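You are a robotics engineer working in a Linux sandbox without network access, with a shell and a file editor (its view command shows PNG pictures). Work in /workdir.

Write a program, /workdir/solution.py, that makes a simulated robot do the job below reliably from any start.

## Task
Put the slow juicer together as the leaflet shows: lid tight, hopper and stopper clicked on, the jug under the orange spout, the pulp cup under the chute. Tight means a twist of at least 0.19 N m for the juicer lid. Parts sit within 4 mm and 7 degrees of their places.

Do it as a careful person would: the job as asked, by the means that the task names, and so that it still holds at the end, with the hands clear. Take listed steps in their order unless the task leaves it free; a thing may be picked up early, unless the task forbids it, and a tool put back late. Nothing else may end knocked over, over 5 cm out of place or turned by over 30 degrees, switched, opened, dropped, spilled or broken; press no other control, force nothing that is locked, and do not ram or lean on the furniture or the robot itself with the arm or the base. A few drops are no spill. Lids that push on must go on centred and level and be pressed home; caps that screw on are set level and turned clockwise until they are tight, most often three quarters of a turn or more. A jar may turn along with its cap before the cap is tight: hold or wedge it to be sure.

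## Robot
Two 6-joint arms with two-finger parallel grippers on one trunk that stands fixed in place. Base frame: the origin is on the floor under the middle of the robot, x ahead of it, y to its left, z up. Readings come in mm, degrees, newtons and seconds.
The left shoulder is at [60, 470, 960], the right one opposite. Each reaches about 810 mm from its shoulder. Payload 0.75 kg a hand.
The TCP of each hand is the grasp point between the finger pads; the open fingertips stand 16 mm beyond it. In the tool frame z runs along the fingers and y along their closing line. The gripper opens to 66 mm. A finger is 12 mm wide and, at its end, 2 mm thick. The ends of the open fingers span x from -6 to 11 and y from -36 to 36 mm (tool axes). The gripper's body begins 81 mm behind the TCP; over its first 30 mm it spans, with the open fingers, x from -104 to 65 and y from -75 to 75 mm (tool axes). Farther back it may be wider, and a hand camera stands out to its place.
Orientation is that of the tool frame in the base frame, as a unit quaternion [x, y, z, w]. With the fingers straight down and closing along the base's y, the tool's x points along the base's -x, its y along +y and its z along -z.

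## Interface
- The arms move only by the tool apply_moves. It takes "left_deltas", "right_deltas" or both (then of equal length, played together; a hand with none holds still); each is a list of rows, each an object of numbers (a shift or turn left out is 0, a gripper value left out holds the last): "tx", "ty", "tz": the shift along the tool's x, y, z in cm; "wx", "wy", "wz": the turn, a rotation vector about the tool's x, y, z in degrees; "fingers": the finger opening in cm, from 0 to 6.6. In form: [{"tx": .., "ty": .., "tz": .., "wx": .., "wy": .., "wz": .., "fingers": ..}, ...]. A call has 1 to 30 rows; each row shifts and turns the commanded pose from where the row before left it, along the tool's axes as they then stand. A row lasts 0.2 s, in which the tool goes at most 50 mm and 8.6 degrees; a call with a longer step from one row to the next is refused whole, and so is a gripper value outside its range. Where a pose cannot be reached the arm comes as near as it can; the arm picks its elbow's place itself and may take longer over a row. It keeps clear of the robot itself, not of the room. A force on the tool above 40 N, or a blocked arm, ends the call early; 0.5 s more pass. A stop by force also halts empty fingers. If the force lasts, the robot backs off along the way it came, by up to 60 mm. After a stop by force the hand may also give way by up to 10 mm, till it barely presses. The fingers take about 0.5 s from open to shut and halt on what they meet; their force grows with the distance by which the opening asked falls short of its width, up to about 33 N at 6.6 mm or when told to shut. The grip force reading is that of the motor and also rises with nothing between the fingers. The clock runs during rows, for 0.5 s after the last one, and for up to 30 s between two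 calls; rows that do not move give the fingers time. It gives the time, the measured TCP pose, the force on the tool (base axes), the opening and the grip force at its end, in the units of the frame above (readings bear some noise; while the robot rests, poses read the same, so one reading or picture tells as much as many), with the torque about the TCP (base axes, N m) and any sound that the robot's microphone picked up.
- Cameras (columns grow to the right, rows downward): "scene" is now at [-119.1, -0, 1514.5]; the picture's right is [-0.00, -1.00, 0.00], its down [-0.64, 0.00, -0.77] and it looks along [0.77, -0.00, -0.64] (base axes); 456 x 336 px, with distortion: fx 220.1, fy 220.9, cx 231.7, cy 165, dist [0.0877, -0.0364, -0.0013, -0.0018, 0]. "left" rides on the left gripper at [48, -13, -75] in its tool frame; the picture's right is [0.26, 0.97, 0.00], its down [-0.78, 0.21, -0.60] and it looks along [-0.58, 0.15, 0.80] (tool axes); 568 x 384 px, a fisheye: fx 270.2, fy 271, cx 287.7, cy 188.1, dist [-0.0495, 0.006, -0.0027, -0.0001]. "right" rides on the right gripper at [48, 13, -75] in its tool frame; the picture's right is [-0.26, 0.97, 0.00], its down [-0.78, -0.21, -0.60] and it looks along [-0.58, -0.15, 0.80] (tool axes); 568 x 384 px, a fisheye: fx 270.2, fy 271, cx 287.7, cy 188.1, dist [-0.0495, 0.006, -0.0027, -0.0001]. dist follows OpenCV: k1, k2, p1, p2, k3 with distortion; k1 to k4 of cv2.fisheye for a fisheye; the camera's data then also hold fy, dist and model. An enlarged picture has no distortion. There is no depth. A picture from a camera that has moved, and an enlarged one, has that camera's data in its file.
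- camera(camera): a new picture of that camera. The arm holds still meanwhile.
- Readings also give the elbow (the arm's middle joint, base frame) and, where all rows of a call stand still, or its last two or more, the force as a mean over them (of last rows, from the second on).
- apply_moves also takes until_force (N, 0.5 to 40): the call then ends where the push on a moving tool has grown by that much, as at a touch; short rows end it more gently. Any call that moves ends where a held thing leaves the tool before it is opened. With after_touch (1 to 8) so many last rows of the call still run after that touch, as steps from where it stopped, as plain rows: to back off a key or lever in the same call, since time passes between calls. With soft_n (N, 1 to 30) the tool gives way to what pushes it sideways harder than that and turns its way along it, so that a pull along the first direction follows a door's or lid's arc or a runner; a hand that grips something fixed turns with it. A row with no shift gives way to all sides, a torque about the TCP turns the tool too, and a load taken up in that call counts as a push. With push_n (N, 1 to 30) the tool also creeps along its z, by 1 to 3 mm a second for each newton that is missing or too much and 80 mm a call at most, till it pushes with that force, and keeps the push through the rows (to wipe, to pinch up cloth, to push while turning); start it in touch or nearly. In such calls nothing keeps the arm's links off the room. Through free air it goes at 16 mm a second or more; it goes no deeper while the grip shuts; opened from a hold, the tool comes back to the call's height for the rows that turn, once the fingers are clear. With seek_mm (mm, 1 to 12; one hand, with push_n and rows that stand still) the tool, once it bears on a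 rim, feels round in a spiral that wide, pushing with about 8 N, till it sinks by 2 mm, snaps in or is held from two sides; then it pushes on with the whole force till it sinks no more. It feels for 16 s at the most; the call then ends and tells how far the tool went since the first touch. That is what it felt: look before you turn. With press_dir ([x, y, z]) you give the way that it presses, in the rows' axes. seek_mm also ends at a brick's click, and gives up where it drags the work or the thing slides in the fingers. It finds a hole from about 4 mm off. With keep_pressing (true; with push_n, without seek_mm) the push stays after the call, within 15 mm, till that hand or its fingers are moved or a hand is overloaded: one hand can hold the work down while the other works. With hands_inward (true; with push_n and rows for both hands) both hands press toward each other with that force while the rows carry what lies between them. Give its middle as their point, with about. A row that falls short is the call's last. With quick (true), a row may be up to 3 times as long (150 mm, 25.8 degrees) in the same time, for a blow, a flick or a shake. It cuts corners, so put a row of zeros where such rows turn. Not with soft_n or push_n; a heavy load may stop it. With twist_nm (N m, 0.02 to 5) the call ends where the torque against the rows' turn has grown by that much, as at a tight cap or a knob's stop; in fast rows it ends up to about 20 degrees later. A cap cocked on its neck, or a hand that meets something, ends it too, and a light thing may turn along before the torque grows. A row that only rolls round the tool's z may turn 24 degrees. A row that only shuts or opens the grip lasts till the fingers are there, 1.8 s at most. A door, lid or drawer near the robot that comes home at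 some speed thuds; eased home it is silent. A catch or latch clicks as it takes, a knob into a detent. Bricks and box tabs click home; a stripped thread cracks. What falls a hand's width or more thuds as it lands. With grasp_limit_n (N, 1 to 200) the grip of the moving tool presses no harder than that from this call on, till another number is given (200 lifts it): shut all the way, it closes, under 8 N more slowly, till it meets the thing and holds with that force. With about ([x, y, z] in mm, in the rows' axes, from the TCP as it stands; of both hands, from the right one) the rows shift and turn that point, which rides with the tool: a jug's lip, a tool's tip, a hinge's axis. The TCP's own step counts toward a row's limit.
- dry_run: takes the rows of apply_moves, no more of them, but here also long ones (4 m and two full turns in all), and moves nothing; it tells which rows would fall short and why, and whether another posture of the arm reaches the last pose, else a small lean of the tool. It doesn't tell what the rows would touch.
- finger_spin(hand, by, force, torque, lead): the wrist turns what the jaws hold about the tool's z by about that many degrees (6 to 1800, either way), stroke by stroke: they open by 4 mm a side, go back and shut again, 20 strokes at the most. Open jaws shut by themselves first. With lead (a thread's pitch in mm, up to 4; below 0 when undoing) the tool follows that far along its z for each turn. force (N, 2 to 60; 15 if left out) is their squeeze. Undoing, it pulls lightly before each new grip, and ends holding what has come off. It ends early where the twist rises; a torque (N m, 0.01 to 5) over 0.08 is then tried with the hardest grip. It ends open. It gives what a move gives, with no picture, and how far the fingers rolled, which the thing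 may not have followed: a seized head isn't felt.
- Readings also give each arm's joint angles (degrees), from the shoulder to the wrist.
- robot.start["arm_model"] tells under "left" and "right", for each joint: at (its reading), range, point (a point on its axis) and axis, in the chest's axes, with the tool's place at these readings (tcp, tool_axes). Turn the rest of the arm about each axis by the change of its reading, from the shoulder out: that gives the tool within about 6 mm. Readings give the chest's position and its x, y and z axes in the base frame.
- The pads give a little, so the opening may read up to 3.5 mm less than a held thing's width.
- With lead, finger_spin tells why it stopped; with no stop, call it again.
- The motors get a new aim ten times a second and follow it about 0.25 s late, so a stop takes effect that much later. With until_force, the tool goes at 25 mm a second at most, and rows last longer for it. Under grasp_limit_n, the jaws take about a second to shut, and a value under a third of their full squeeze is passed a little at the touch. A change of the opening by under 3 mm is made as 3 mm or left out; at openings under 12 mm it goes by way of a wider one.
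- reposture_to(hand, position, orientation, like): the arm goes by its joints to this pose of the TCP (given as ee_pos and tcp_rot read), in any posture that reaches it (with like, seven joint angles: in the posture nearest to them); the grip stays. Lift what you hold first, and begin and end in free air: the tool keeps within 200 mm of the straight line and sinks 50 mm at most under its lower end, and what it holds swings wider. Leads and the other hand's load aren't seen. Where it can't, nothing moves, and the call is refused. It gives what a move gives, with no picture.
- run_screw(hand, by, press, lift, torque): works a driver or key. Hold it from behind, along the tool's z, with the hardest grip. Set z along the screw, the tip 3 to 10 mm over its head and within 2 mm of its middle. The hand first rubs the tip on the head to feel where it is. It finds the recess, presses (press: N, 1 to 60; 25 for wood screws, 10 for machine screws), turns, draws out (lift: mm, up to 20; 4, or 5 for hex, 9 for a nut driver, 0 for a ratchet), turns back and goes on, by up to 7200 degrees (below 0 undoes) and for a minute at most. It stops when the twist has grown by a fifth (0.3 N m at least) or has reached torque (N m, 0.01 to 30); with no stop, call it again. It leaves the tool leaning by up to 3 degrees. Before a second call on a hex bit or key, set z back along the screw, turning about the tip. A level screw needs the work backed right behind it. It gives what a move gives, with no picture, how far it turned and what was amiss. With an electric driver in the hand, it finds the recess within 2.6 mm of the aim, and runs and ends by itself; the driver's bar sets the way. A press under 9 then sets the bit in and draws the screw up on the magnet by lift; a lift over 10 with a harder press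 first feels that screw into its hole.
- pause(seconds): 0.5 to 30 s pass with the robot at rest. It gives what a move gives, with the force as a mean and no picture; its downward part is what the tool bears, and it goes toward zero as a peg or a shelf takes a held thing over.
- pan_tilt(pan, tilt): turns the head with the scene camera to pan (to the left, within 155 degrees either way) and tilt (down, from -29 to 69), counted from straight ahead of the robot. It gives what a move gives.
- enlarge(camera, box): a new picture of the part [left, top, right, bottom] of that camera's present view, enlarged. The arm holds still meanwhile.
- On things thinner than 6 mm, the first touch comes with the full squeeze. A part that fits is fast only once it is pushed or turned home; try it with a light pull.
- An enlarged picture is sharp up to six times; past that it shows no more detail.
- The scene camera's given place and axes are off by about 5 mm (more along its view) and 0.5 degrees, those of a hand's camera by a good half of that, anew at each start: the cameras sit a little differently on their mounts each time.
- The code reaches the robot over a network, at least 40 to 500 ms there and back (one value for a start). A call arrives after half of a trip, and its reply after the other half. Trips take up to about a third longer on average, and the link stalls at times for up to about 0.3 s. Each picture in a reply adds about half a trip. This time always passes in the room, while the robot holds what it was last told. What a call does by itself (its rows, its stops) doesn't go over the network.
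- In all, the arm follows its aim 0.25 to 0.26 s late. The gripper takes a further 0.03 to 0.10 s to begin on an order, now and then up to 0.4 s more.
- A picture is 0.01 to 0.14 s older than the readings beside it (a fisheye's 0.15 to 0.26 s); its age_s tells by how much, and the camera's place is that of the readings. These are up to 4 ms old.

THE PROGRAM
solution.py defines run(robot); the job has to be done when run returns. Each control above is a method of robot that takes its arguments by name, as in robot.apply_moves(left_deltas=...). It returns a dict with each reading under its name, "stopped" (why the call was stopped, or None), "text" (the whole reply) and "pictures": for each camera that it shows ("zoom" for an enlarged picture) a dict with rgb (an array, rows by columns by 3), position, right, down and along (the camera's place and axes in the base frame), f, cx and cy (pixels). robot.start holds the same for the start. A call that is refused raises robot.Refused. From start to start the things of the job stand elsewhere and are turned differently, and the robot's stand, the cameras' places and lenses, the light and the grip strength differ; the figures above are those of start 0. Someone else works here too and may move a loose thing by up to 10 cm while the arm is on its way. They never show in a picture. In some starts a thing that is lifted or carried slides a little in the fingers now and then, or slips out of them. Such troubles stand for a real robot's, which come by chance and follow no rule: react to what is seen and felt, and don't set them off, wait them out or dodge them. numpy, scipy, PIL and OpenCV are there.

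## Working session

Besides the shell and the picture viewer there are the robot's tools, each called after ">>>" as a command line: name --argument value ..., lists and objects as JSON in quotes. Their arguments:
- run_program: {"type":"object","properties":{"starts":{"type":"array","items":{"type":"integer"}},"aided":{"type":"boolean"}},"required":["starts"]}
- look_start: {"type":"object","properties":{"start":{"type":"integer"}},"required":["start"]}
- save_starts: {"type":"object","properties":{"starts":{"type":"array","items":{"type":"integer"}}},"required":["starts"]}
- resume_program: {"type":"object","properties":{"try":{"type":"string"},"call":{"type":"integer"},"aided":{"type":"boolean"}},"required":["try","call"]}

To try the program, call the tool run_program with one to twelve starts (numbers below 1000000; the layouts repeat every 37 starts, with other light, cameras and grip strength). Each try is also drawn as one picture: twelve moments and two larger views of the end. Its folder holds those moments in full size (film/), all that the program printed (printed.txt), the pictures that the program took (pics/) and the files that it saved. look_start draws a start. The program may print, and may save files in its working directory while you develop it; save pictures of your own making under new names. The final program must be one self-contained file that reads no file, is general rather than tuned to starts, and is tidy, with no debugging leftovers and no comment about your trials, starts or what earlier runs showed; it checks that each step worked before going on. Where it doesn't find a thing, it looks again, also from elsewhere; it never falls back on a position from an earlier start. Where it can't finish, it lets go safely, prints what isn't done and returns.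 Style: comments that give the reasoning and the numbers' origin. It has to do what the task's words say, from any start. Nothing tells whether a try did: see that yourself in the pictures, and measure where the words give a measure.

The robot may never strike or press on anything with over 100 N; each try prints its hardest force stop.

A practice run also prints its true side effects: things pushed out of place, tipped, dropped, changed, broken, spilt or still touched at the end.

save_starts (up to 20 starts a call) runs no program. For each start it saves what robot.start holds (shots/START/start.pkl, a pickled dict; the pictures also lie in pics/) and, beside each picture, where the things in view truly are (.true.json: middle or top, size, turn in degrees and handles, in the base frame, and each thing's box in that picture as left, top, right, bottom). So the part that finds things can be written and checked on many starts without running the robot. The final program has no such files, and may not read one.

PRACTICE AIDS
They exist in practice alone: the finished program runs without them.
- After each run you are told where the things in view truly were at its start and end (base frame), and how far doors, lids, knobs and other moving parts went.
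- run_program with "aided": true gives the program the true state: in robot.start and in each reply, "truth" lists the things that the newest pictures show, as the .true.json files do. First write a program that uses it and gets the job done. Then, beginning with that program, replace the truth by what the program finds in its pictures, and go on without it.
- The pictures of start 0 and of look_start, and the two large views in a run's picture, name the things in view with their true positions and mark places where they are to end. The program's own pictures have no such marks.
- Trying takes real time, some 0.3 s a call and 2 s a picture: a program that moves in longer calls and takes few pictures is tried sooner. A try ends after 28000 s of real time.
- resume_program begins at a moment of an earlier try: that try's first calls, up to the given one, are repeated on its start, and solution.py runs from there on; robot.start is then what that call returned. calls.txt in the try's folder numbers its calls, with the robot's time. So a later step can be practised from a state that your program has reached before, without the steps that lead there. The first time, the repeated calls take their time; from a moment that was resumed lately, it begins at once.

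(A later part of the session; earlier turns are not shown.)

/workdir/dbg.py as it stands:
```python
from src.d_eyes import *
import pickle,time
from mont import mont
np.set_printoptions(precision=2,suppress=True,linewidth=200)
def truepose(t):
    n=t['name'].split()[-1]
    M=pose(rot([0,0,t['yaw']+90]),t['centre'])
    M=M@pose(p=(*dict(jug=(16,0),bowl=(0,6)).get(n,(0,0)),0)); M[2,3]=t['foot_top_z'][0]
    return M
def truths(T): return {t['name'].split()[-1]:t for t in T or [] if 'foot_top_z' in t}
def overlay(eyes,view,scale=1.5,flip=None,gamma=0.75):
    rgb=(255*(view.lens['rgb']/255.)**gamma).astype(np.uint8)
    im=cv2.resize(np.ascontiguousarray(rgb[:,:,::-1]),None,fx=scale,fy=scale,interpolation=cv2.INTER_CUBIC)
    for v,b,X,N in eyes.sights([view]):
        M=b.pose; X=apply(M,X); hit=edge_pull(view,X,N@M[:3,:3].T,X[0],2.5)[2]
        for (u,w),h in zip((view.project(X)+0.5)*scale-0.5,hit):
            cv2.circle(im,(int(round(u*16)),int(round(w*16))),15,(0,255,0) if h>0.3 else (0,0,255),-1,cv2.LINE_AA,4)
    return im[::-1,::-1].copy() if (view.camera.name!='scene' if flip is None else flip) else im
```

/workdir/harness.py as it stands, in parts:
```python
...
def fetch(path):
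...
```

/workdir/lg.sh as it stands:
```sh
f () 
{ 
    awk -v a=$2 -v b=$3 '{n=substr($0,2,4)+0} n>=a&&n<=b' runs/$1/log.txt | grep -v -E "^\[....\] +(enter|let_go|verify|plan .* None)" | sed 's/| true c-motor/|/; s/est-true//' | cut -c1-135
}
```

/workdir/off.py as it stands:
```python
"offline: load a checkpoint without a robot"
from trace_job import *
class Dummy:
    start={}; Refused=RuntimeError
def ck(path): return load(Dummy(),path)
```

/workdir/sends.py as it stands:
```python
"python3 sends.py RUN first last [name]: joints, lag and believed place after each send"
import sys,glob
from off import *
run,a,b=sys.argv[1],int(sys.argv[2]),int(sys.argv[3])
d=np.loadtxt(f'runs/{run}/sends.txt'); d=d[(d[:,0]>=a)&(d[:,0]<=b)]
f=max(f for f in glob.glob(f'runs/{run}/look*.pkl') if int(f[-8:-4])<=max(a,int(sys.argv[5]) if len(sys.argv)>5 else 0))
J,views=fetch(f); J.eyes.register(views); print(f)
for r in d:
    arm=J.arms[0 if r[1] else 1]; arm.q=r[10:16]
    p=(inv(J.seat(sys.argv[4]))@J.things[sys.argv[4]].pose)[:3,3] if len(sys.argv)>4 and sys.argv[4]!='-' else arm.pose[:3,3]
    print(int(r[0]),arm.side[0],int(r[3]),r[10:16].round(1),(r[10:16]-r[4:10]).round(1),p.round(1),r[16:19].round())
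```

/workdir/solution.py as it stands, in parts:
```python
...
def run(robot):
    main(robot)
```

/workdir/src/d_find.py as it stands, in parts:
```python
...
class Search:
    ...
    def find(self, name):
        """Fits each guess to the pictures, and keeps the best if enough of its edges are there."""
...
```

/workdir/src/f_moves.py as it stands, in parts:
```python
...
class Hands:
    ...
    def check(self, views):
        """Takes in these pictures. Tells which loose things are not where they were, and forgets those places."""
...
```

```bash
cd /workdir; cat > tmp/t1.py <<'EOF'
from off import *
for f in ('runs/039_start1/look0138.pkl','runs/039_start14/look0073.pkl','runs/039_start13/look0071.pkl','runs/039_start19/look0432.pkl','runs/038_start8/look0020.pkl','runs/039_start13/look0289.pkl','runs/039_start14/look0248.pkl','runs/038_start3/look0253.pkl','runs/038_start11/look0274.pkl'):
    J,views=fetch(f); J.planner.lost={}
    t=time.time(); gone=J.check(views); print(f,[b.name for b in gone])
    for b in gone:
        print('  ',Search(J.eyes,views[:2],J.planner.lost[b.name],115).find(b.name), b.known and err(J,b.name), round(time.time()-t,1))
EOF
./py tmp/t1.py; cat ff.sh; sed -n 1,200p fake.py | cut -c1-170 | head -90
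```

```text
runs/039_start1/look0138.pkl ['jug']
   False False 4.2
runs/039_start14/look0073.pkl ['jug']
   True jug: est-true [-69.1 -38.   -5.4] lean 12.0/0 yaw -167.9/19 foot 751.8/757.0 sup 0.51 8.7
runs/039_start13/look0071.pkl ['jug']
   True jug: est-true [1.3 4.  0. ] lean 0.2/0 yaw -3.6/-4 foot 757.1/757.0 sup 0.71 4.3
runs/039_start19/look0432.pkl ['cage']
   True cage: est-true [ 3.2  4.  -0.2] lean 0.0/0 yaw 5.1/6 foot 756.8/757.0 sup 0.86 2.4
runs/038_start8/look0020.pkl ['cup']
   True cup: est-true [-2.5  0.9 -0.1] lean 0.1/0 yaw 0.0/115 foot 756.9/757.0 sup 0.84 2.3
runs/039_start13/look0289.pkl []
runs/039_start14/look0248.pkl []
runs/038_start3/look0253.pkl []
runs/038_start11/look0274.pkl []
a=$1; b=$2; m=$(( (a+b)/2 ))
(python3 fake.py $a $m $3 > tmp/f0.txt 2>&1 & python3 fake.py $((m+1)) $b $3 > tmp/f1.txt 2>&1; wait); cat tmp/f0.txt tmp/f1.txt
"python3 fake.py first last [v]: kinematic dry run of the whole job with perfect knowledge"
import os; os.environ['OMP_NUM_THREADS']=os.environ['OPENBLAS_NUM_THREADS']='1'
import sys,json,glob,traceback
from dbg import *
from src.g_job import *
import src.g_job as G, src.f_moves as F, src.d_eyes as DE, src.c_arm as CA
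V=len(sys.argv)>3
START=pickle.load(open('shots/0/start.pkl','rb'))
def layout(s):
    T={}
    for f in glob.glob(f'shots/{s}/pics/*.true.json'):
        d=json.load(open(f)); T.update(truths(d if isinstance(d,list) else d.get('things',d)))
    return T
LAY=[layout(s) for s in range(20)]
class R:
    start=START; Refused=RuntimeError
W={}
def run_(self,path,pace=30,touching=False,**o):
    J=W['J']; last=self.q; qs=[]
    for g in path:
        qs+=list(np.linspace(last,g,int(stride(self.tool(last),self.tool(g))/15)+2)[1:]); last=g
    qs=np.array(qs)
    if np.any(qs<self.LOW-4)or np.any(qs>self.HIGH+3): W['notes'].append(f'limit@{W["cur"]}{qs.min(0).round()}{qs.max(0).round()}')
    if pace>=25 and not touching and 'motor' in J.things and J.things['motor'].known:
        c=J.planner.clearance(self,qs,J.planner.carried(self),J.planner.obstacles(self))
        if c.min()<3 and W['cur']!='lid' and c.min()<min(c[0],c[-1])-0.5: W['notes'].append(f'close@{W["cur"]} {c.min():.0f}')
    W['n']+=1; W['len']+=len(qs); self.q=np.array(path[-1]); self.reply={'text':'','left_torque':0,'right_torque':0}
    if 'twist_nm' in o:
        W['tw']+=1
        if W['tw']>3: return 'torque'
    if W.get('click') and pace==5: self.snapped=True
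def grip(self,opening,rows=2,**o):
    J=W['J']
    if opening==0:
        P=apply(self.pose,PAD); d,n=min((float(b.shape.dist(apply(inv(b.pose),P[None]))[0]),n) for n,b in J.things.items() if n in PARTS and b.known)
        if n=='lid' or W['cur']=='lid' and norm(P-apply(J.things['lid'].pose,(0,0,50)))<8: n,d='lid',0
        opening=PARTS[n].width if d<3 else 0
    self.opening=opening
    for s,f in self.fingers.items(): f.local=pose(p=(0,s*opening/2,0))
CA.Arm.run=run_; CA.Arm.grip=grip; CA.Arm.relax=lambda s:None
F.Hands.look=lambda s,*a,**k:[]; DE.Eyes.refit=lambda *a,**k:None; DE.Eyes.aim_head=lambda *a:None
F.Hands.survey=lambda s:[s.rest(a) for a in s.arms]
G.LOG=lambda *a:None
def wrapm(cls,name,pre=None,post=None):
    f=getattr(cls,name)
    def g(self,*a,**k):
        if pre: pre(self,*a)
        try: out=f(self,*a,**k)
        finally:
            if name=='click': W['click']=0
        if post: out=post(self,out,*a)
        return out
    setattr(cls,name,g)
wrapm(G.Job,'fit',lambda J,n:W.update(cur=n,low=0))
wrapm(G.Job,'click',lambda J,*a:W.update(click=1))
def sd(J,arm,goal):
    W['notes'].append(f'{arm.held.name[:4]}>{(goal[:2,3]-J.things["motor"].pose[:2,3]).round().astype(int)}')
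wrapm(G.Job,'set_down',sd)
def planned(J,way,name,*a):
    if not a and way and (way.cost>7 or V): W['notes'].append(f'{name} {way.arm.side[0]} {way.cost:.0f}')
    return way
wrapm(G.Job,'way_to_seat',None,planned)
low=F.Hands.lower
def lower(J,arm,at,point,end,*a):
    if W['cur']=='auger' and arm.held and W['low']<15 and norm((arm.held.pose-J.seat('auger'))[:2,3])<5:
        W['low']+=1; J.move(arm,[arm.pressing(at(19),point,-4*UP)],5,touching=True); J.move(arm,[arm.reading_for(at(19))[0]],5,touching=True); return 19
    return low(J,arm,at,point,end,*a)
F.Hands.lower=lower
wrapm(G.Job,'enter',None,lambda J,o,arm,at,point,h:h==0 and J.move(arm,[arm.reading_for(at(0))[0]],3,touching=True))
def say(t):
    if V: W['notes'].append(''.join(f'{f.name}:{f.lineno} ' for f in traceback.extract_tb(sys.exc_info()[2])))
    if not t.startswith('The juicer'): W['notes'].append(f'!!{W["cur"]}: '+t.replace('Trying again: ',''))
    if sum(n.startswith('!!') for n in W['notes'])>2: raise SystemExit
G.print=say
def make(k):
    rng=np.random.default_rng(k); J=G.Job(R()); W.update(J=J,notes=[],n=0,len=0,tw=0,cur='',click=0)
    for a in J.arms:
        J.belief.x[a.offset]=rng.normal(size=6)*[.7,1,1,2,2.5,2]; J.belief.x[a.stand]=rng.normal(size=6)*[8,5,5,.3,.5,.2]
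    T=LAY[k%20]; m=np.array(T['motor']['centre'])*[1,1,0]
    new=m if k<20 else np.array([rng.choice([371,421,471,471]),rng.choice([-80,-30,20,70,120]),0])
    J.things['board'].put(pose(p=new+(85,0,745)),six(0,0)); J.things['motor'].put(pose(p=new+(0,0,757)),six(0,0))
    S=Search(J.eyes,[])
    for n in PARTS:
        t=T.get(n) or LAY[0][n]; M=truepose(t); c=np.array([*(M[:2,3]-m[:2]+new[:2]),0]); sh=SHAPES[n]
        A=spin(yaw(M) if k<20 or n in('bowl','cage') else rng.uniform(0,360)); w=rng.uniform(0,360)
        if t['tilt']>45 or (k>=20 and n in('stopper','pusher') and rng.random()<.2): A=spin(w)@hinge(1,lying_tilts(sh)[0])
        elif t['tilt']>5:
            o=c-new-(85,0,0); w=90*np.sign(o[1]) if abs(o[1])-400>abs(o[0])-170 else 90-90*np.sign(o[0]); A=spin(w)@hinge(1,t['tilt'])@spin(-w)@A
        J.things[n].put(rested(J.things['board'],sh,A,c[None])[0],six(0,0))
    for b in J.things.values(): b.support=.8
```

```bash
cd /workdir; rm -f runs/0[0-2]*/look*.pkl runs/03[0-7]*/look*.pkl; sed -i 's/^G.LOG=lambda \*a:None/import src.e_plan as EP; G.LOG=lambda *a:None; EP.LOG=lambda *a:W["notes"].append(W["cur"]+str(a))/' fake.py; time bash ff.sh 0 19 | cut -c1-200
```

```text
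0 [421 -30] 256 11s siev>[ -35 -225]; stop>[-65  95]; !!lid: the lid does not get tight.
1 [421 120] 257 21s siev>[ -35 -225]; stop>[ -65 -180]; !!lid: the lid does not get tight.
2 [471 -80] 255 13s siev>[ -10 -250]; stop>[-65 145]; !!lid: the lid does not get tight.
3 [371  20] 249 26s stop>[-65 145]; stopper r 12; !!lid: the lid does not get tight.
4 [471 -30] 257 15s stop>[-65 170]; !!lid: the lid does not get tight.
5 [471  70] 247 18s stop>[ -65 -205]; !!lid: the lid does not get tight.
6 [371 120] 255 6s siev>[ -35 -225]; stop>[ -65 -180]; !!lid: the lid does not get tight.
7 [421  70] 247 8s stop>[ -65 -180]; !!lid: the lid does not get tight.
8 [421  20] 246 23s stop>[-65 120]; stopper r 8; !!lid: the lid does not get tight.
9 [371  20] 257 35s siev>[  15 -225]; stop>[160  -5]; !!lid: the lid does not get tight.
10 [471  70] 248 18s stop>[ -65 -180]; !!lid: the lid does not get tight.
11 [421  20] 255 16s siev>[  15 -250]; stop>[-65  95]; !!lid: the lid does not get tight.
12 [371 120] 254 7s siev>[ -35 -250]; stop>[ -65 -180]; !!lid: the lid does not get tight.
13 [421 -30] 248 12s stop>[-65 170]; !!lid: the lid does not get tight.
14 [421  70] 255 21s siev>[  15 -225]; stop>[ -65 -205]; !!lid: the lid does not get tight.
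15 [371  70] 248 19s stop>[ -65 -205]; !!lid: the lid does not get tight.
16 [421 -30] 257 14s siev>[  15 -250]; stop>[-65 120]; !!lid: the lid does not get tight.
17 [421 -30] 257 14s siev>[ -35 -250]; stop>[-65 170]; !!lid: the lid does not get tight.
18 [371  20] 246 38s stop>[160  -5]; !!lid: the lid does not get tight.
19 [371 -30] 245 27s stop>[160  -5]; !!lid: the lid does not get tight.
real	3m9.463s
user	6m4.661s
sys	0m0.997s
```

```bash
cd /workdir; sed -i "s/if W\['tw'\]>3: return 'torque'/if W['tw']>3: self.q=np.array(path[0]); return 'torque'/" fake.py; python3 fake.py 0 1 | cut -c1-200; sed -i 's/main(robot)/main(robot,troubles=9)/' solution.py; cat solution.py
```

```text
0 [421 -30] 246 11s siev>[ -35 -225]; stop>[-65  95]
1 [421 120] 248 20s siev>[ -35 -225]; stop>[ -65 -180]; hopper r 8
import os, sys
os.environ['OMP_NUM_THREADS']=os.environ['OPENBLAS_NUM_THREADS']='1'
sys.path.insert(0,'/workdir')
from trace_job import *
def run(robot):
    main(robot,troubles=9)
```

>>> run_program --starts '[16,17,18,2,4,5,7,1]' --aided true

```text
start 16: the program ran to its end; ended at 1584 s after 900 calls; force stops 0; side effects: none; picture: runs/040_start16/film.png
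truly, at the start (base frame, mm): juice jug middle [408.0, -395.0, 803.0], turned 89.0 degrees; froth sieve middle [381.0, -195.0, 772.0], turned -68.0 degrees; pulp cup middle [352.0, 312.0, 807.0], turned -122.0 degrees; juicer bowl middle [604.0, -31.0, 796.0], turned -90.0 degrees; wiper cage middle [604.0, 165.0, 788.0], turned -90.0 degrees; juicer strainer middle [693.0, 328.0, 788.0], turned -176.0 degrees; juicer auger middle [476.0, 192.0, 794.0], turned -90.0 degrees; juicer pusher middle [377.0, 203.0, 807.0], turned 98.0 degrees; spout stopper middle [515.0, 383.0, 759.0], turned 22.0 degrees; juicer lid middle [604.0, -245.0, 794.0], turned -90.0 degrees; juicer hopper middle [646.0, -372.0, 782.0], turned 3.0 degrees; juicer motor middle [421.0, -30.0, 838.0], turned -90.0 degrees; long bamboo board middle [506.0, -30.0, 751.0], turned -90.0 degrees
truly, at the end (base frame, mm): juice jug middle [406.0, -143.0, 803.0], turned -90.0 degrees; froth sieve middle [421.0, -143.0, 844.0], turned -23.0 degrees; pulp cup middle [421.0, 80.0, 807.0], turned -135.0 degrees; juicer bowl middle [420.0, -36.0, 921.0], turned -91.0 degrees; wiper cage middle [420.0, -29.0, 921.0], turned -93.0 degrees; juicer strainer middle [421.0, -29.0, 924.0], turned 152.0 degrees; juicer pusher middle [421.0, -30.0, 1021.0], turned -170.0 degrees; spout stopper middle [418.0, -135.0, 906.0], turned -42.0 degrees; juicer lid middle [420.0, -30.0, 983.0], turned 38.0 degrees; juicer hopper middle [420.0, -30.0, 1031.0], turned 48.0 degrees
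Trying again: the sieve is not where it was.
The juicer is put together.

start 17: the program ran to its end; ended at 1612 s after 983 calls; force stops 0; side effects: none; picture: runs/040_start17/film.png
truly, at the start (base frame, mm): juice jug middle [405.0, -409.0, 803.0], turned 132.0 degrees; froth sieve middle [340.0, -190.0, 772.0], turned 162.0 degrees; pulp cup middle [354.0, 389.0, 803.0], turned 119.0 degrees; juicer bowl middle [604.0, -31.0, 796.0], turned -90.0 degrees; wiper cage middle [604.0, 165.0, 788.0], turned -90.0 degrees; juicer strainer middle [604.0, 305.0, 791.0], turned -90.0 degrees; juicer auger middle [492.0, 252.0, 794.0], turned 156.0 degrees; juicer pusher middle [388.0, 214.0, 807.0], turned 128.0 degrees; spout stopper middle [565.0, 390.0, 759.0], turned 85.0 degrees; juicer lid middle [604.0, -245.0, 794.0], turned -90.0 degrees; juicer hopper middle [621.0, -403.0, 782.0], turned -169.0 degrees; juicer motor middle [421.0, -30.0, 838.0], turned -90.0 degrees
truly, at the end (base frame, mm): juice jug middle [405.0, -145.0, 803.0], turned -88.0 degrees; froth sieve middle [420.0, -145.0, 844.0], turned 165.0 degrees; pulp cup middle [419.0, 81.0, 807.0], turned 72.0 degrees; juicer bowl middle [420.0, -36.0, 921.0], turned -92.0 degrees; wiper cage middle [420.0, -29.0, 921.0], turned -88.0 degrees; juicer strainer middle [420.0, -29.0, 924.0], turned -123.0 degrees; juicer pusher middle [421.0, -30.0, 1021.0], turned -142.0 degrees; spout stopper middle [417.0, -134.0, 906.0], turned 138.0 degrees; juicer lid middle [420.0, -30.0, 983.0], turned 38.0 degrees; juicer hopper middle [420.0, -30.0, 1031.0], turned -98.0 degrees
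Trying again: the sieve is not where it was.
Trying again: the stopper did not click.
The juicer is put together.

start 18: the program ran to its end; ended at 1556 s after 839 calls; force stops 0; side effects: none; picture: runs/040_start18/film.png
truly, at the start (base frame, mm): juice jug middle [308.0, -322.0, 803.0], turned -56.0 degrees; froth sieve middle [349.0, -188.0, 772.0], turned 89.0 degrees; pulp cup middle [328.0, 396.0, 807.0], turned 17.0 degrees; juicer bowl middle [554.0, 19.0, 796.0], turned -90.0 degrees; wiper cage middle [554.0, 215.0, 788.0], turned -90.0 degrees; juicer strainer middle [550.0, 455.0, 785.0], turned -69.0 degrees; juicer auger middle [426.0, 242.0, 794.0], turned -90.0 degrees; juicer pusher middle [294.0, 257.0, 807.0], turned 104.0 degrees; spout stopper middle [457.0, 321.0, 771.0], turned 17.0 degrees; juicer lid middle [554.0, -195.0, 794.0], turned -90.0 degrees; juicer hopper middle [586.0, -351.0, 782.0], turned -149.0 degrees; juicer motor middle [371.0, 20.0, 838.0], turned -90.0 degrees; long bamboo board middle [456.0, 20.0, 751.0], turned -90.0 degrees
truly, at the end (base frame, mm): juice jug middle [354.0, -92.0, 803.0], turned -92.0 degrees; froth sieve middle [371.0, -94.0, 844.0], turned 101.0 degrees; pulp cup middle [372.0, 131.0, 807.0], turned -13.0 degrees; juicer bowl middle [370.0, 15.0, 921.0], turned -90.0 degrees; wiper cage middle [371.0, 22.0, 921.0], turned -91.0 degrees; juicer strainer middle [370.0, 22.0, 924.0], turned -142.0 degrees; juicer pusher middle [371.0, 22.0, 1021.0], turned 165.0 degrees; spout stopper middle [370.0, -84.0, 906.0], turned 15.0 degrees; juicer lid middle [370.0, 21.0, 983.0], turned 40.0 degrees; juicer hopper middle [370.0, 21.0, 1031.0], turned -121.0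 degrees
The juicer is put together.

start 2: the program ran to its end; ended at 1681 s after 936 calls; force stops 0; side effects: none; picture: runs/040_start2/film.png
truly, at the start (base frame, mm): juice jug middle [401.0, -458.0, 803.0], turned -47.0 degrees; froth sieve middle [455.0, -255.0, 772.0], turned -171.0 degrees; pulp cup middle [393.0, 314.0, 807.0], turned -33.0 degrees; juicer bowl middle [654.0, -81.0, 796.0], turned -90.0 degrees; wiper cage middle [668.0, 109.0, 788.0], turned -95.0 degrees; juicer strainer middle [646.0, 307.0, 791.0], turned 71.0 degrees; juicer auger middle [526.0, 142.0, 794.0], turned -90.0 degrees; juicer pusher middle [428.0, 142.0, 807.0], turned -90.0 degrees; spout stopper middle [500.0, 342.0, 757.0], turned -4.0 degrees; juicer lid middle [633.0, -282.0, 794.0], turned -90.0 degrees; juicer hopper middle [665.0, -460.0, 782.0], turned 17.0 degrees; juicer motor middle [471.0, -80.0, 838.0], turned -90.0 degrees; long bamboo board middle [556.0, -80.0, 751.0], turned -90.0 degrees
truly, at the end (base frame, mm): juice jug middle [454.0, -192.0, 803.0], turned -89.0 degrees; froth sieve middle [470.0, -192.0, 844.0], turned -156.0 degrees; pulp cup middle [471.0, 29.0, 807.0], turned -48.0 degrees; juicer bowl middle [470.0, -85.0, 921.0], turned -93.0 degrees; wiper cage middle [470.0, -78.0, 921.0], turned -93.0 degrees; juicer strainer middle [471.0, -80.0, 924.0], turned 82.0 degrees; juicer auger middle [471.0, -79.0, 929.0], turned -33.0 degrees; juicer pusher middle [471.0, -80.0, 1021.0], turned -92.0 degrees; spout stopper middle [465.0, -184.0, 906.0], turned -65.0 degrees; juicer lid middle [471.0, -79.0, 983.0], turned 21.0 degrees; juicer hopper middle [471.0, -79.0, 1031.0], turned 58.0 degrees
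Trying again: the stopper did not click.
The juicer is put together.

start 4: the program ran to its end; ended at 1803 s after 891 calls; force stops 0; side effects: none; picture: runs/040_start4/film.png
truly, at the start (base frame, mm): juice jug middle [448.0, -361.0, 803.0], turned 0.0 degrees; froth sieve middle [479.0, -241.0, 772.0], turned -11.0 degrees; pulp cup middle [365.0, 309.0, 803.0], turned 70.0 degrees; juicer bowl middle [654.0, -31.0, 796.0], turned -90.0 degrees; wiper cage middle [654.0, 165.0, 788.0], turned -90.0 degrees; juicer strainer middle [721.0, 365.0, 787.0], turned -117.0 degrees; juicer auger middle [520.0, 402.0, 782.0], turned -85.0 degrees; juicer pusher middle [425.0, 213.0, 807.0], turned 141.0 degrees; spout stopper middle [522.0, 203.0, 771.0], turned -112.0 degrees; juicer lid middle [654.0, -245.0, 794.0], turned -90.0 degrees; juicer hopper middle [572.0, -391.0, 782.0], turned -149.0 degrees; juicer motor middle [471.0, -30.0, 838.0], turned -90.0 degrees; long bamboo board middle [556.0, -30.0, 751.0], turned -90.0 degrees
truly, at the end (base frame, mm): juice jug middle [455.0, -142.0, 803.0], turned -92.0 degrees; froth sieve middle [472.0, -142.0, 844.0], turned 5.0 degrees; pulp cup middle [469.0, 79.0, 807.0], turned 66.0 degrees; juicer bowl middle [470.0, -36.0, 921.0], turned -91.0 degrees; wiper cage middle [470.0, -28.0, 921.0], turned -90.0 degrees; juicer strainer middle [470.0, -29.0, 924.0], turned -158.0 degrees; juicer pusher middle [470.0, -29.0, 1021.0], turned -130.0 degrees; spout stopper middle [469.0, -134.0, 906.0], turned -114.0 degrees; juicer lid middle [471.0, -29.0, 983.0], turned -63.0 degrees; juicer hopper middle [471.0, -29.0, 1031.0], turned -87.0 degrees
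The juicer is put together.

start 5: the program ran to its end; ended at 1460 s after 867 calls; force stops 0; side effects: none; picture: runs/040_start5/film.png
truly, at the start (base frame, mm): juice jug middle [455.0, -301.0, 803.0], turned 125.0 degrees; froth sieve middle [401.0, -101.0, 772.0], turned -133.0 degrees; pulp cup middle [538.0, 409.0, 807.0], turned 167.0 degrees; juicer bowl middle [654.0, 69.0, 796.0], turned -90.0 degrees; wiper cage middle [654.0, 265.0, 788.0], turned -90.0 degrees; juicer strainer middle [676.0, 445.0, 791.0], turned 35.0 degrees; juicer auger middle [543.0, 305.0, 794.0], turned -178.0 degrees; juicer pusher middle [416.0, 403.0, 807.0], turned -87.0 degrees; spout stopper middle [425.0, 482.0, 759.0], turned -159.0 degrees; juicer lid middle [654.0, -145.0, 794.0], turned -90.0 degrees; juicer hopper middle [602.0, -372.0, 770.0], turned 130.0 degrees; juicer motor middle [471.0, 70.0, 838.0], turned -90.0 degrees; long bamboo board middle [556.0, 70.0, 751.0], turned -90.0 degrees
truly, at the end (base frame, mm): juice jug middle [454.0, -42.0, 803.0], turned -90.0 degrees; froth sieve middle [470.0, -41.0, 844.0], turned -132.0 degrees; pulp cup middle [472.0, 180.0, 807.0], turned 136.0 degrees; juicer bowl middle [471.0, 65.0, 921.0], turned -90.0 degrees; wiper cage middle [472.0, 72.0, 921.0], turned -90.0 degrees; juicer strainer middle [470.0, 72.0, 924.0], turned 3.0 degrees; juicer pusher middle [471.0, 72.0, 1021.0], turned 154.0 degrees; spout stopper middle [472.0, -34.0, 906.0], turned -99.0 degrees; juicer lid middle [471.0, 71.0, 983.0], turned 56.0 degrees; juicer hopper middle [471.0, 71.0, 1031.0], turned -121.0 degrees
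Trying again: the bowl is not where it was.
The juicer is put together.

start 7: the program ran to its end; ended at 1655 s after 794 calls; force stops 0; side effects: none; picture: runs/040_start7/film.png
truly, at the start (base frame, mm): juice jug middle [420.0, -307.0, 803.0], turned -25.0 degrees; froth sieve middle [343.0, -105.0, 772.0], turned -44.0 degrees; pulp cup middle [471.0, 304.0, 807.0], turned -98.0 degrees; juicer bowl middle [604.0, 69.0, 796.0], turned -90.0 degrees; wiper cage middle [604.0, 265.0, 788.0], turned -90.0 degrees; juicer strainer middle [617.0, 487.0, 787.0], turned -152.0 degrees; juicer auger middle [364.0, 300.0, 794.0], turned -109.0 degrees; juicer pusher middle [411.0, 540.0, 771.0], turned -33.0 degrees; spout stopper middle [481.0, 466.0, 771.0], turned -111.0 degrees; juicer lid middle [604.0, -145.0, 794.0], turned -90.0 degrees; juicer hopper middle [608.0, -309.0, 782.0], turned 15.0 degrees; juicer motor middle [421.0, 70.0, 838.0], turned -90.0 degrees; long bamboo board middle [506.0, 70.0, 751.0], turned -90.0 degrees
truly, at the end (base frame, mm): juice jug middle [404.0, -42.0, 803.0], turned -91.0 degrees; froth sieve middle [420.0, -43.0, 844.0], turned -44.0 degrees; pulp cup middle [420.0, 181.0, 807.0], turned -114.0 degrees; juicer bowl middle [420.0, 65.0, 921.0], turned -92.0 degrees; wiper cage middle [421.0, 72.0, 921.0], turned -91.0 degrees; juicer strainer middle [420.0, 72.0, 924.0], turned 147.0 degrees; juicer pusher middle [420.0, 72.0, 1021.0], turned 137.0 degrees; spout stopper middle [417.0, -34.0, 906.0], turned 127.0 degrees; juicer lid middle [420.0, 71.0, 983.0], turned 23.0 degrees; juicer hopper middle [420.0, 71.0, 1031.0], turned -16.0 degrees
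The juicer is put together.

start 1: the program ran to its end; ended at 1509 s after 834 calls; force stops 0; side effects: none; picture: runs/040_start1/film.png
truly, at the start (base frame, mm): juice jug middle [420.0, -268.0, 803.0], turned -113.0 degrees; froth sieve middle [424.0, -51.0, 772.0], turned 87.0 degrees; pulp cup middle [391.0, 450.0, 807.0], turned -90.0 degrees; juicer bowl middle [604.0, 119.0, 796.0], turned -90.0 degrees; wiper cage middle [604.0, 315.0, 788.0], turned -90.0 degrees; juicer strainer middle [604.0, 455.0, 791.0], turned -90.0 degrees; juicer auger middle [486.0, 490.0, 794.0], turned 32.0 degrees; juicer pusher middle [402.0, 366.0, 807.0], turned 73.0 degrees; spout stopper middle [376.0, 533.0, 759.0], turned 28.0 degrees; juicer lid middle [604.0, -95.0, 794.0], turned -90.0 degrees; juicer hopper middle [569.0, -258.0, 782.0], turned 144.0 degrees; juicer motor middle [421.0, 120.0, 838.0], turned -90.0 degrees; long bamboo board middle [506.0, 120.0, 751.0], turned -90.0 degrees
truly, at the end (base frame, mm): juice jug middle [403.0, 7.0, 803.0], turned -90.0 degrees; froth sieve middle [418.0, 8.0, 844.0], turned 71.0 degrees; pulp cup middle [423.0, 228.0, 807.0], turned -116.0 degrees; juicer bowl middle [422.0, 114.0, 921.0], turned -90.0 degrees; wiper cage middle [421.0, 121.0, 921.0], turned -91.0 degrees; juicer strainer middle [423.0, 121.0, 924.0], turned -134.0 degrees; juicer pusher middle [422.0, 120.0, 1021.0], turned 59.0 degrees; spout stopper middle [422.0, 15.0, 906.0], turned -76.0 degrees; juicer lid middle [422.0, 120.0, 983.0], turned -5.0 degrees; juicer hopper middle [422.0, 120.0, 1031.0], turned 98.0 degrees
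The juicer is put together.
```

View /workdir/runs/040_start2/film.png

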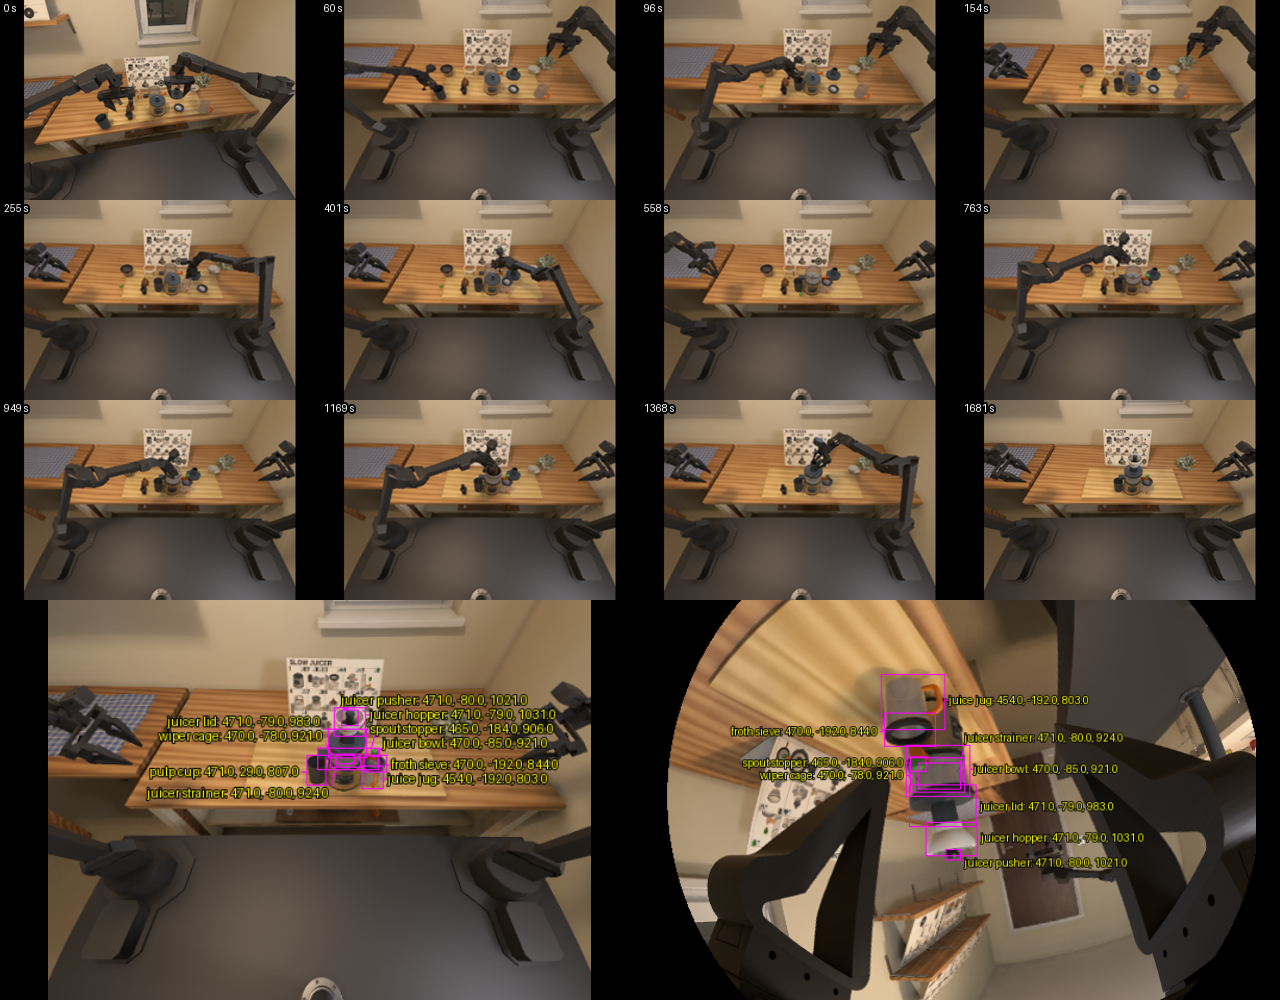

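```bash
cd /workdir; for r in runs/040_*; do echo "-- $r"; grep -E "GONE|MOVED|PRINT Try|ROUTE END|>> |  turn " $r/log.txt | grep -v "heard: snap'\]$" | grep -v "torque grew" | cut -c1-90 | sed 's/  */ /g' | grep -v " turn .* None"; done
```

```text
-- runs/040_start1
[ 661] MOVED stopper [5. 1. 1.] tilt 0 0
[ 678] MOVED hopper [ 1. -5. 0.] tilt 0 1
-- runs/040_start16
[ 196] MOVED sieve [ -6. -87. 0.] tilt 0 0
[ 198] GONE [('sieve', 0.05)]
[ 199] PRINT Trying again: the sieve is not where it was.
[ 500] MOVED bowl [2. 2. 3.] tilt 0 3
[ 500] MOVED stopper [3. 1. 9.] tilt 0 3
[ 501] MOVED cage [ 0. -3. -3.] tilt 3 0
[ 501] MOVED stopper [ 0. -1. -9.] tilt 3 0
[ 719] MOVED stopper [-4. 1. 0.] tilt 0 0
[ 737] MOVED stopper [ 5. -1. 0.] tilt 0 0
[ 746] MOVED stopper [-5. 0. 0.] tilt 0 0
-- runs/040_start17
[ 98] MOVED sieve [ 54. -21. 0.] tilt 0 0
[ 100] GONE [('sieve', 0.16)]
[ 101] PRINT Trying again: the sieve is not where it was.
[ 332] MOVED stopper [1. 0. 1.] tilt 0 6
[ 448] MOVED stopper [1. 0. 5.] tilt 9 1
[ 451] PRINT Trying again: the stopper did not click.
[ 811] MOVED stopper [ 5. -1. 0.] tilt 0 1
[ 820] MOVED stopper [-4. 1. 0.] tilt 0 0
[ 839] MOVED hopper [-4. 2. 0.] tilt 0 0
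-- runs/040_start18
[ 655] MOVED stopper [5. 1. 0.] tilt 0 0
-- runs/040_start2
[ 390] MOVED stopper [-1. 0. -4.] tilt 2 7
[ 393] MOVED stopper [0. 1. 6.] tilt 8 2
[ 396] PRINT Trying again: the stopper did not click.
[ 398] MOVED stopper [ 1. -1. -7.] tilt 2 0
[ 419] MOVED stopper [-1. 1. 5.] tilt 0 2
[ 452] MOVED stopper [ 0. -1. -4.] tilt 4 5
[ 456] MOVED stopper [1. 0. 5.] tilt 2 1
[ 461] MOVED stopper [ 1. -1. -4.] tilt 1 0
[ 478] MOVED cage [0. 2. 4.] tilt 0 4
-- runs/040_start4
[ 124] MOVED jug [3. 3. 0.] tilt 0 0
[ 254] MOVED bowl [-4. -1. 0.] tilt 0 0
[ 694] MOVED stopper [-5. 0. 2.] tilt 0 1
-- runs/040_start5
[ 189] MOVED bowl [-46. 17. 0.] tilt 0 0
[ 191] GONE [('bowl', 0.1)]
[ 192] PRINT Trying again: the bowl is not where it was.
[ 681] MOVED stopper [6. 0. 0.] tilt 0 0
-- runs/040_start7
[ 624] MOVED stopper [4. 0. 1.] tilt 0 0
```

```bash
cd /workdir; . ./lg.sh; f 040_start2 318 470; ./py sends.py 040_start2 380 396; ./py sends.py 040_start2 444 458
```

```text
[ 322]     look stopper off [-0.2 -1.7 36.8] lean 0.6 yaw -46 sup 0.17/0.84 | [  -2. -105.] foot 929.0 tilt 2
[ 325]     look stopper off [-0.  -1.5 36.9] lean 0.7 yaw -46 sup 0.27/0.82 | [  -2. -105.] foot 930.0 tilt 2
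[ 327]    held gap 3.4 grip 32.5 F [ 4.6 -5.   0.6] q [-49.8  49.6  53.6  10.1  28.3  -9.7]
[ 327] insert right stopper -45 
[ 330]    look stopper off [ 5.3 -1.5 28.8] lean 4.1 yaw -42 sup 0.85/0.69 | [  -2. -105.] foot 930.0 tilt 2
[ 334]     look stopper off [-0.3 -1.1 17.1] lean 0.1 yaw -45 sup 0.81/0.64 | [  -7. -104.] foot 919.0 tilt 3
[ 342]     look stopper off [ 3.3 -0.2 20.6] lean 1.3 yaw -45 sup 0.83/0.66 | [  -5. -103.] foot 922.0 tilt 3
[ 350]     look stopper off [ 0.9  0.5 19.4] lean 1.4 yaw -45 sup 0.81/0.66 | [  -7. -102.] foot 921.0 tilt 2
[ 354]    lowered to 0.6 of 1.0 F [1.8 0.  3.7]
[ 358]    look stopper off [ 1.7 -0.   0.2] lean 0.4 yaw -45 sup 0.98/0.62 | [  -6. -103.] foot 901.0 tilt 4
[ 363]     look stopper off [ 0.6 -0.3 -0.4] lean 0.6 yaw -45 sup 0.94/0.69 | [  -6. -103.] foot 901.0 tilt 3
[ 363] click right stopper 
[ 368]    look stopper off [-0.  -0.3  0.4] lean 0.1 yaw -45 sup 0.90/0.70 | [  -6. -103.] foot 901.0 tilt 3
[ 372]     look stopper off [ 0.1 -0.3  0.3] lean 0.1 yaw -45 sup 0.86/0.71 | [  -6. -103.] foot 901.0 tilt 3
[ 380]     look stopper off [ 0.1 -0.3  0.3] lean 0.1 yaw -45 sup 0.88/0.71 | [  -6. -103.] foot 901.0 tilt 3
[ 387]     look stopper off [ 0.1 -0.3  0.3] lean 0.1 yaw -45 sup 0.85/0.72 | [  -6. -103.] foot 901.0 tilt 3
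[ 390]     MOVED stopper [-1.  0. -4.] tilt 2 7
[ 393]     MOVED stopper [0. 1. 6.] tilt 8 2
[ 396]     look stopper off [ 0.2 -0.4  0.1] lean 0.5 yaw -45 sup 0.89/0.69 | [  -6. -104.] foot 898.0 tilt 2
[ 396]  !! Trouble('the stopper did not click')
[ 396] PRINT Trying again: the stopper did not click.
[ 396] recover 
[ 398]      MOVED stopper [ 1. -1. -7.] tilt 2 0
[ 401]    look stopper off [-0.1 -0.4  0.4] lean 0.1 yaw -45 sup 0.91/0.81 | [  -5. -105.] foot 893.0 tilt 0
[ 408] == FIT stopper t 754.2 cpu 183 03:37:57
[ 408] steady_bowl 
[ 413]     look stopper off [-0.1 -0.4  0.4] lean 0.2 yaw -45 sup 0.93/0.84 | [  -5. -105.] foot 893.0 tilt 0
[ 416]     look stopper off [-0.1 -0.4  0.5] lean 0.2 yaw -45 sup 0.90/0.81 | [  -5. -105.] foot 893.0 tilt 0
[ 419]      MOVED stopper [-1.  1.  5.] tilt 0 2
[ 419]    held gap 5.4 grip 32.9 F [-2.8  0.8 -1.1] q [-48.9  50.5  52.3   3.   29.1  -1.8]
[ 419] click right stopper 
[ 424]    look stopper off [-0.  -0.4  0.4] lean 0.2 yaw -45 sup 0.90/0.72 | [  -7. -103.] foot 898.0 tilt 2
[ 428]     look stopper off [ 0.  -0.4  0.4] lean 0.2 yaw -45 sup 0.87/0.72 | [  -7. -103.] foot 899.0 tilt 2
[ 436]     look stopper off [ 0.1 -0.4  0.3] lean 0.2 yaw -45 sup 0.87/0.72 | [  -7. -104.] foot 899.0 tilt 2
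[ 443]     look stopper off [ 0.1 -0.4  0.3] lean 0.2 yaw -45 sup 0.88/0.72 | [  -7. -104.] foot 900.0 tilt 3
[ 452]     MOVED stopper [ 0. -1. -4.] tilt 4 5
[ 455]     >> apply_moves  ['heard: snap']
[ 456]     MOVED stopper [1. 0. 5.] tilt 2 1
[ 459]     look stopper off [ 0.6 -0.4 -1.4] lean 0.5 yaw -45 sup 0.89/0.71 | [  -8. -104.] foot 895.0 tilt 1
[ 461]     MOVED stopper [ 1. -1. -4.] tilt 1 0
[ 464]   look stopper off [ 0.2 -0.3 -0.8] lean 0.1 yaw -45 sup 0.90/0.81 | [  -7. -105.] foot 892.0 tilt 0
[ 469] == FIT cage t 867.2 cpu 199 03:40:15
[ 469]   plan cage left cost 2.1 turn 0 pad [-46. -26.  58.] lean 50
[ 469] pick left cage [-49. -21.  66.] 
runs/040_start2/look0380.pkl
381 r 5 [37.4 27.9 79.4 -5.3 52.7  0.1] [-0.1  0.4 -0.1  0.7  0.2 -0.5] [ 468.3 -187.7  954.9] [-1. -0. -2.]
382 r 5 [37.4 27.9 79.4 -5.5 52.6  0.5] [-0.1  0.4 -0.1  0.5  0.3 -0.3] [ 468.9 -187.7  955.2] [-2. -2. -2.]
383 r 5 [37.4 27.9 79.4 -5.5 52.5  0.1] [-0.1  0.4 -0.1  0.3  0.3 -0.1] [ 469.1 -187.5  955.4] [2. 2. 1.]
384 r 5 [37.4 27.9 79.3 -5.1 52.7 -0.4] [-0.1  0.4 -0.2  0.6  0.5 -0.4] [ 468.4 -187.   955.5] [-3. -2. -2.]
388 r 5 [37.4 28.9 79.3 -5.2 52.4 -0.3] [-0.1 -1.1 -0.2  0.5  0.1 -0.3] [ 469.4 -186.8  946.9] [-1. -3.  6.]
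389 r 3 [37.5 28.3 80.6 -5.7 50.9 -0.1] [-0.2  1.2 -0.5  0.5  0.4 -0.5] [ 468.3 -187.5  946.4] [12.  9.  2.]
390 r 4 [37.4 28.4 81.  -5.3 50.9 -0.2] [-0.3 -1.6 -0.5  0.5 -0.4 -0.6] [ 466.6 -188.7  942.5] [-3. -5.  7.]
391 r 5 [37.4 28.6 81.3 -5.7 50.1 -0. ] [-0.3 -2.2 -1.   0.5 -0.1 -0.4] [ 468. -189.  940.] [-3. -4. 14.]
392 r 7 [37.3 28.7 81.4 -5.5 50.4 -0.6] [-0.3 -2.7 -1.4  0.3 -0.6 -0.5] [ 467.2 -189.5  939.1] [ 4. -0. 21.]
393 r 13 [37.4 26.6 76.4 -5.1 57.2 -1.2] [-0.3  0.5 -0.1  0.8  0.1 -0.8] [ 467.5 -188.1  979.4] [ 1.  0. -1.]
runs/040_start2/look0443.pkl
444 r 5 [37.6 27.6 80.1 -5.3 52.4 -0.3] [-0.1  0.5 -0.2  0.8  0.6 -0.8] [ 465.4 -187.5  954.3] [-2. -0. -2.]
445 r 5 [37.6 27.5 80.1 -5.8 51.3  0.1] [-0.1  0.4 -0.2  0.5 -0.1 -0.4] [ 469.1 -186.5  955.9] [ 1.  1. -1.]
446 r 5 [37.6 27.5 80.1 -5.6 51.9  0.8] [-0.1  0.5 -0.2  0.6  0.4 -0.6] [ 467.3 -187.4  955.2] [-2. -2. -3.]
447 r 5 [37.6 27.5 80.1 -5.6 51.7  0.3] [-0.1  0.4 -0.2  0.6  0.1 -0.7] [ 468.1 -187.3  955.6] [3. 3. 2.]
448 r 5 [37.6 27.5 80.1 -5.6 51.7  0.8] [-0.1  0.4 -0.2  0.6  0.2 -0.6] [ 468.  -187.4  955.7] [-2. -2. -2.]
449 r 6 [37.6 28.3 80.2 -5.7 51.5  0.9] [-0.1 -1.1 -0.1  0.6 -0.1 -0.5] [ 468.5 -187.1  948.4] [-4. -2.  5.]
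450 r 3 [37.6 28.4 80.5 -5.5 50.9 -0.2] [-0.1 -0.5 -0.9  0.3  0.2 -0.5] [ 468.4 -186.7  946.7] [5. 3. 9.]
451 r 4 [37.5 28.4 80.8 -5.5 51.   0.3] [-0.2 -1.2 -1.2  0.3 -0.  -0.4] [ 466.9 -188.   944.7] [ 1. -0.  8.]
452 r 6 [37.4 28.4 81.6 -5.4 50.  -0.1] [-0.3 -1.9 -0.9  0.4 -0.4 -0.4] [ 466.7 -188.9  940.5] [ 5.  2. 17.]
453 r 7 [37.5 28.4 81.8 -5.7 49.9 -0.1] [-0.3 -2.6 -1.4  0.5 -0.6 -0.4] [ 466.  -189.5  939.1] [ 6.  4. 21.]
454 r 8 [37.4 28.4 82.  -5.5 49.7 -0.2] [-0.4 -3.3 -1.7  0.3 -1.  -0.5] [ 466.  -189.5  938.7] [ 0. -1. 24.]
455 r 10 [37.5 28.4 82.1 -5.6 49.4  0.4] [-0.3 -3.8 -2.   0.3 -1.5 -0.3] [ 466.3 -189.3  938.2] [ 6.  2. 28.]
456 r 13 [37.6 26.3 77.3 -5.5 56.5  0.3] [-0.2  0.7 -0.2  0.6  0.4 -0.6] [ 465.7 -188.8  978.1] [-1. -1. -2.]
```

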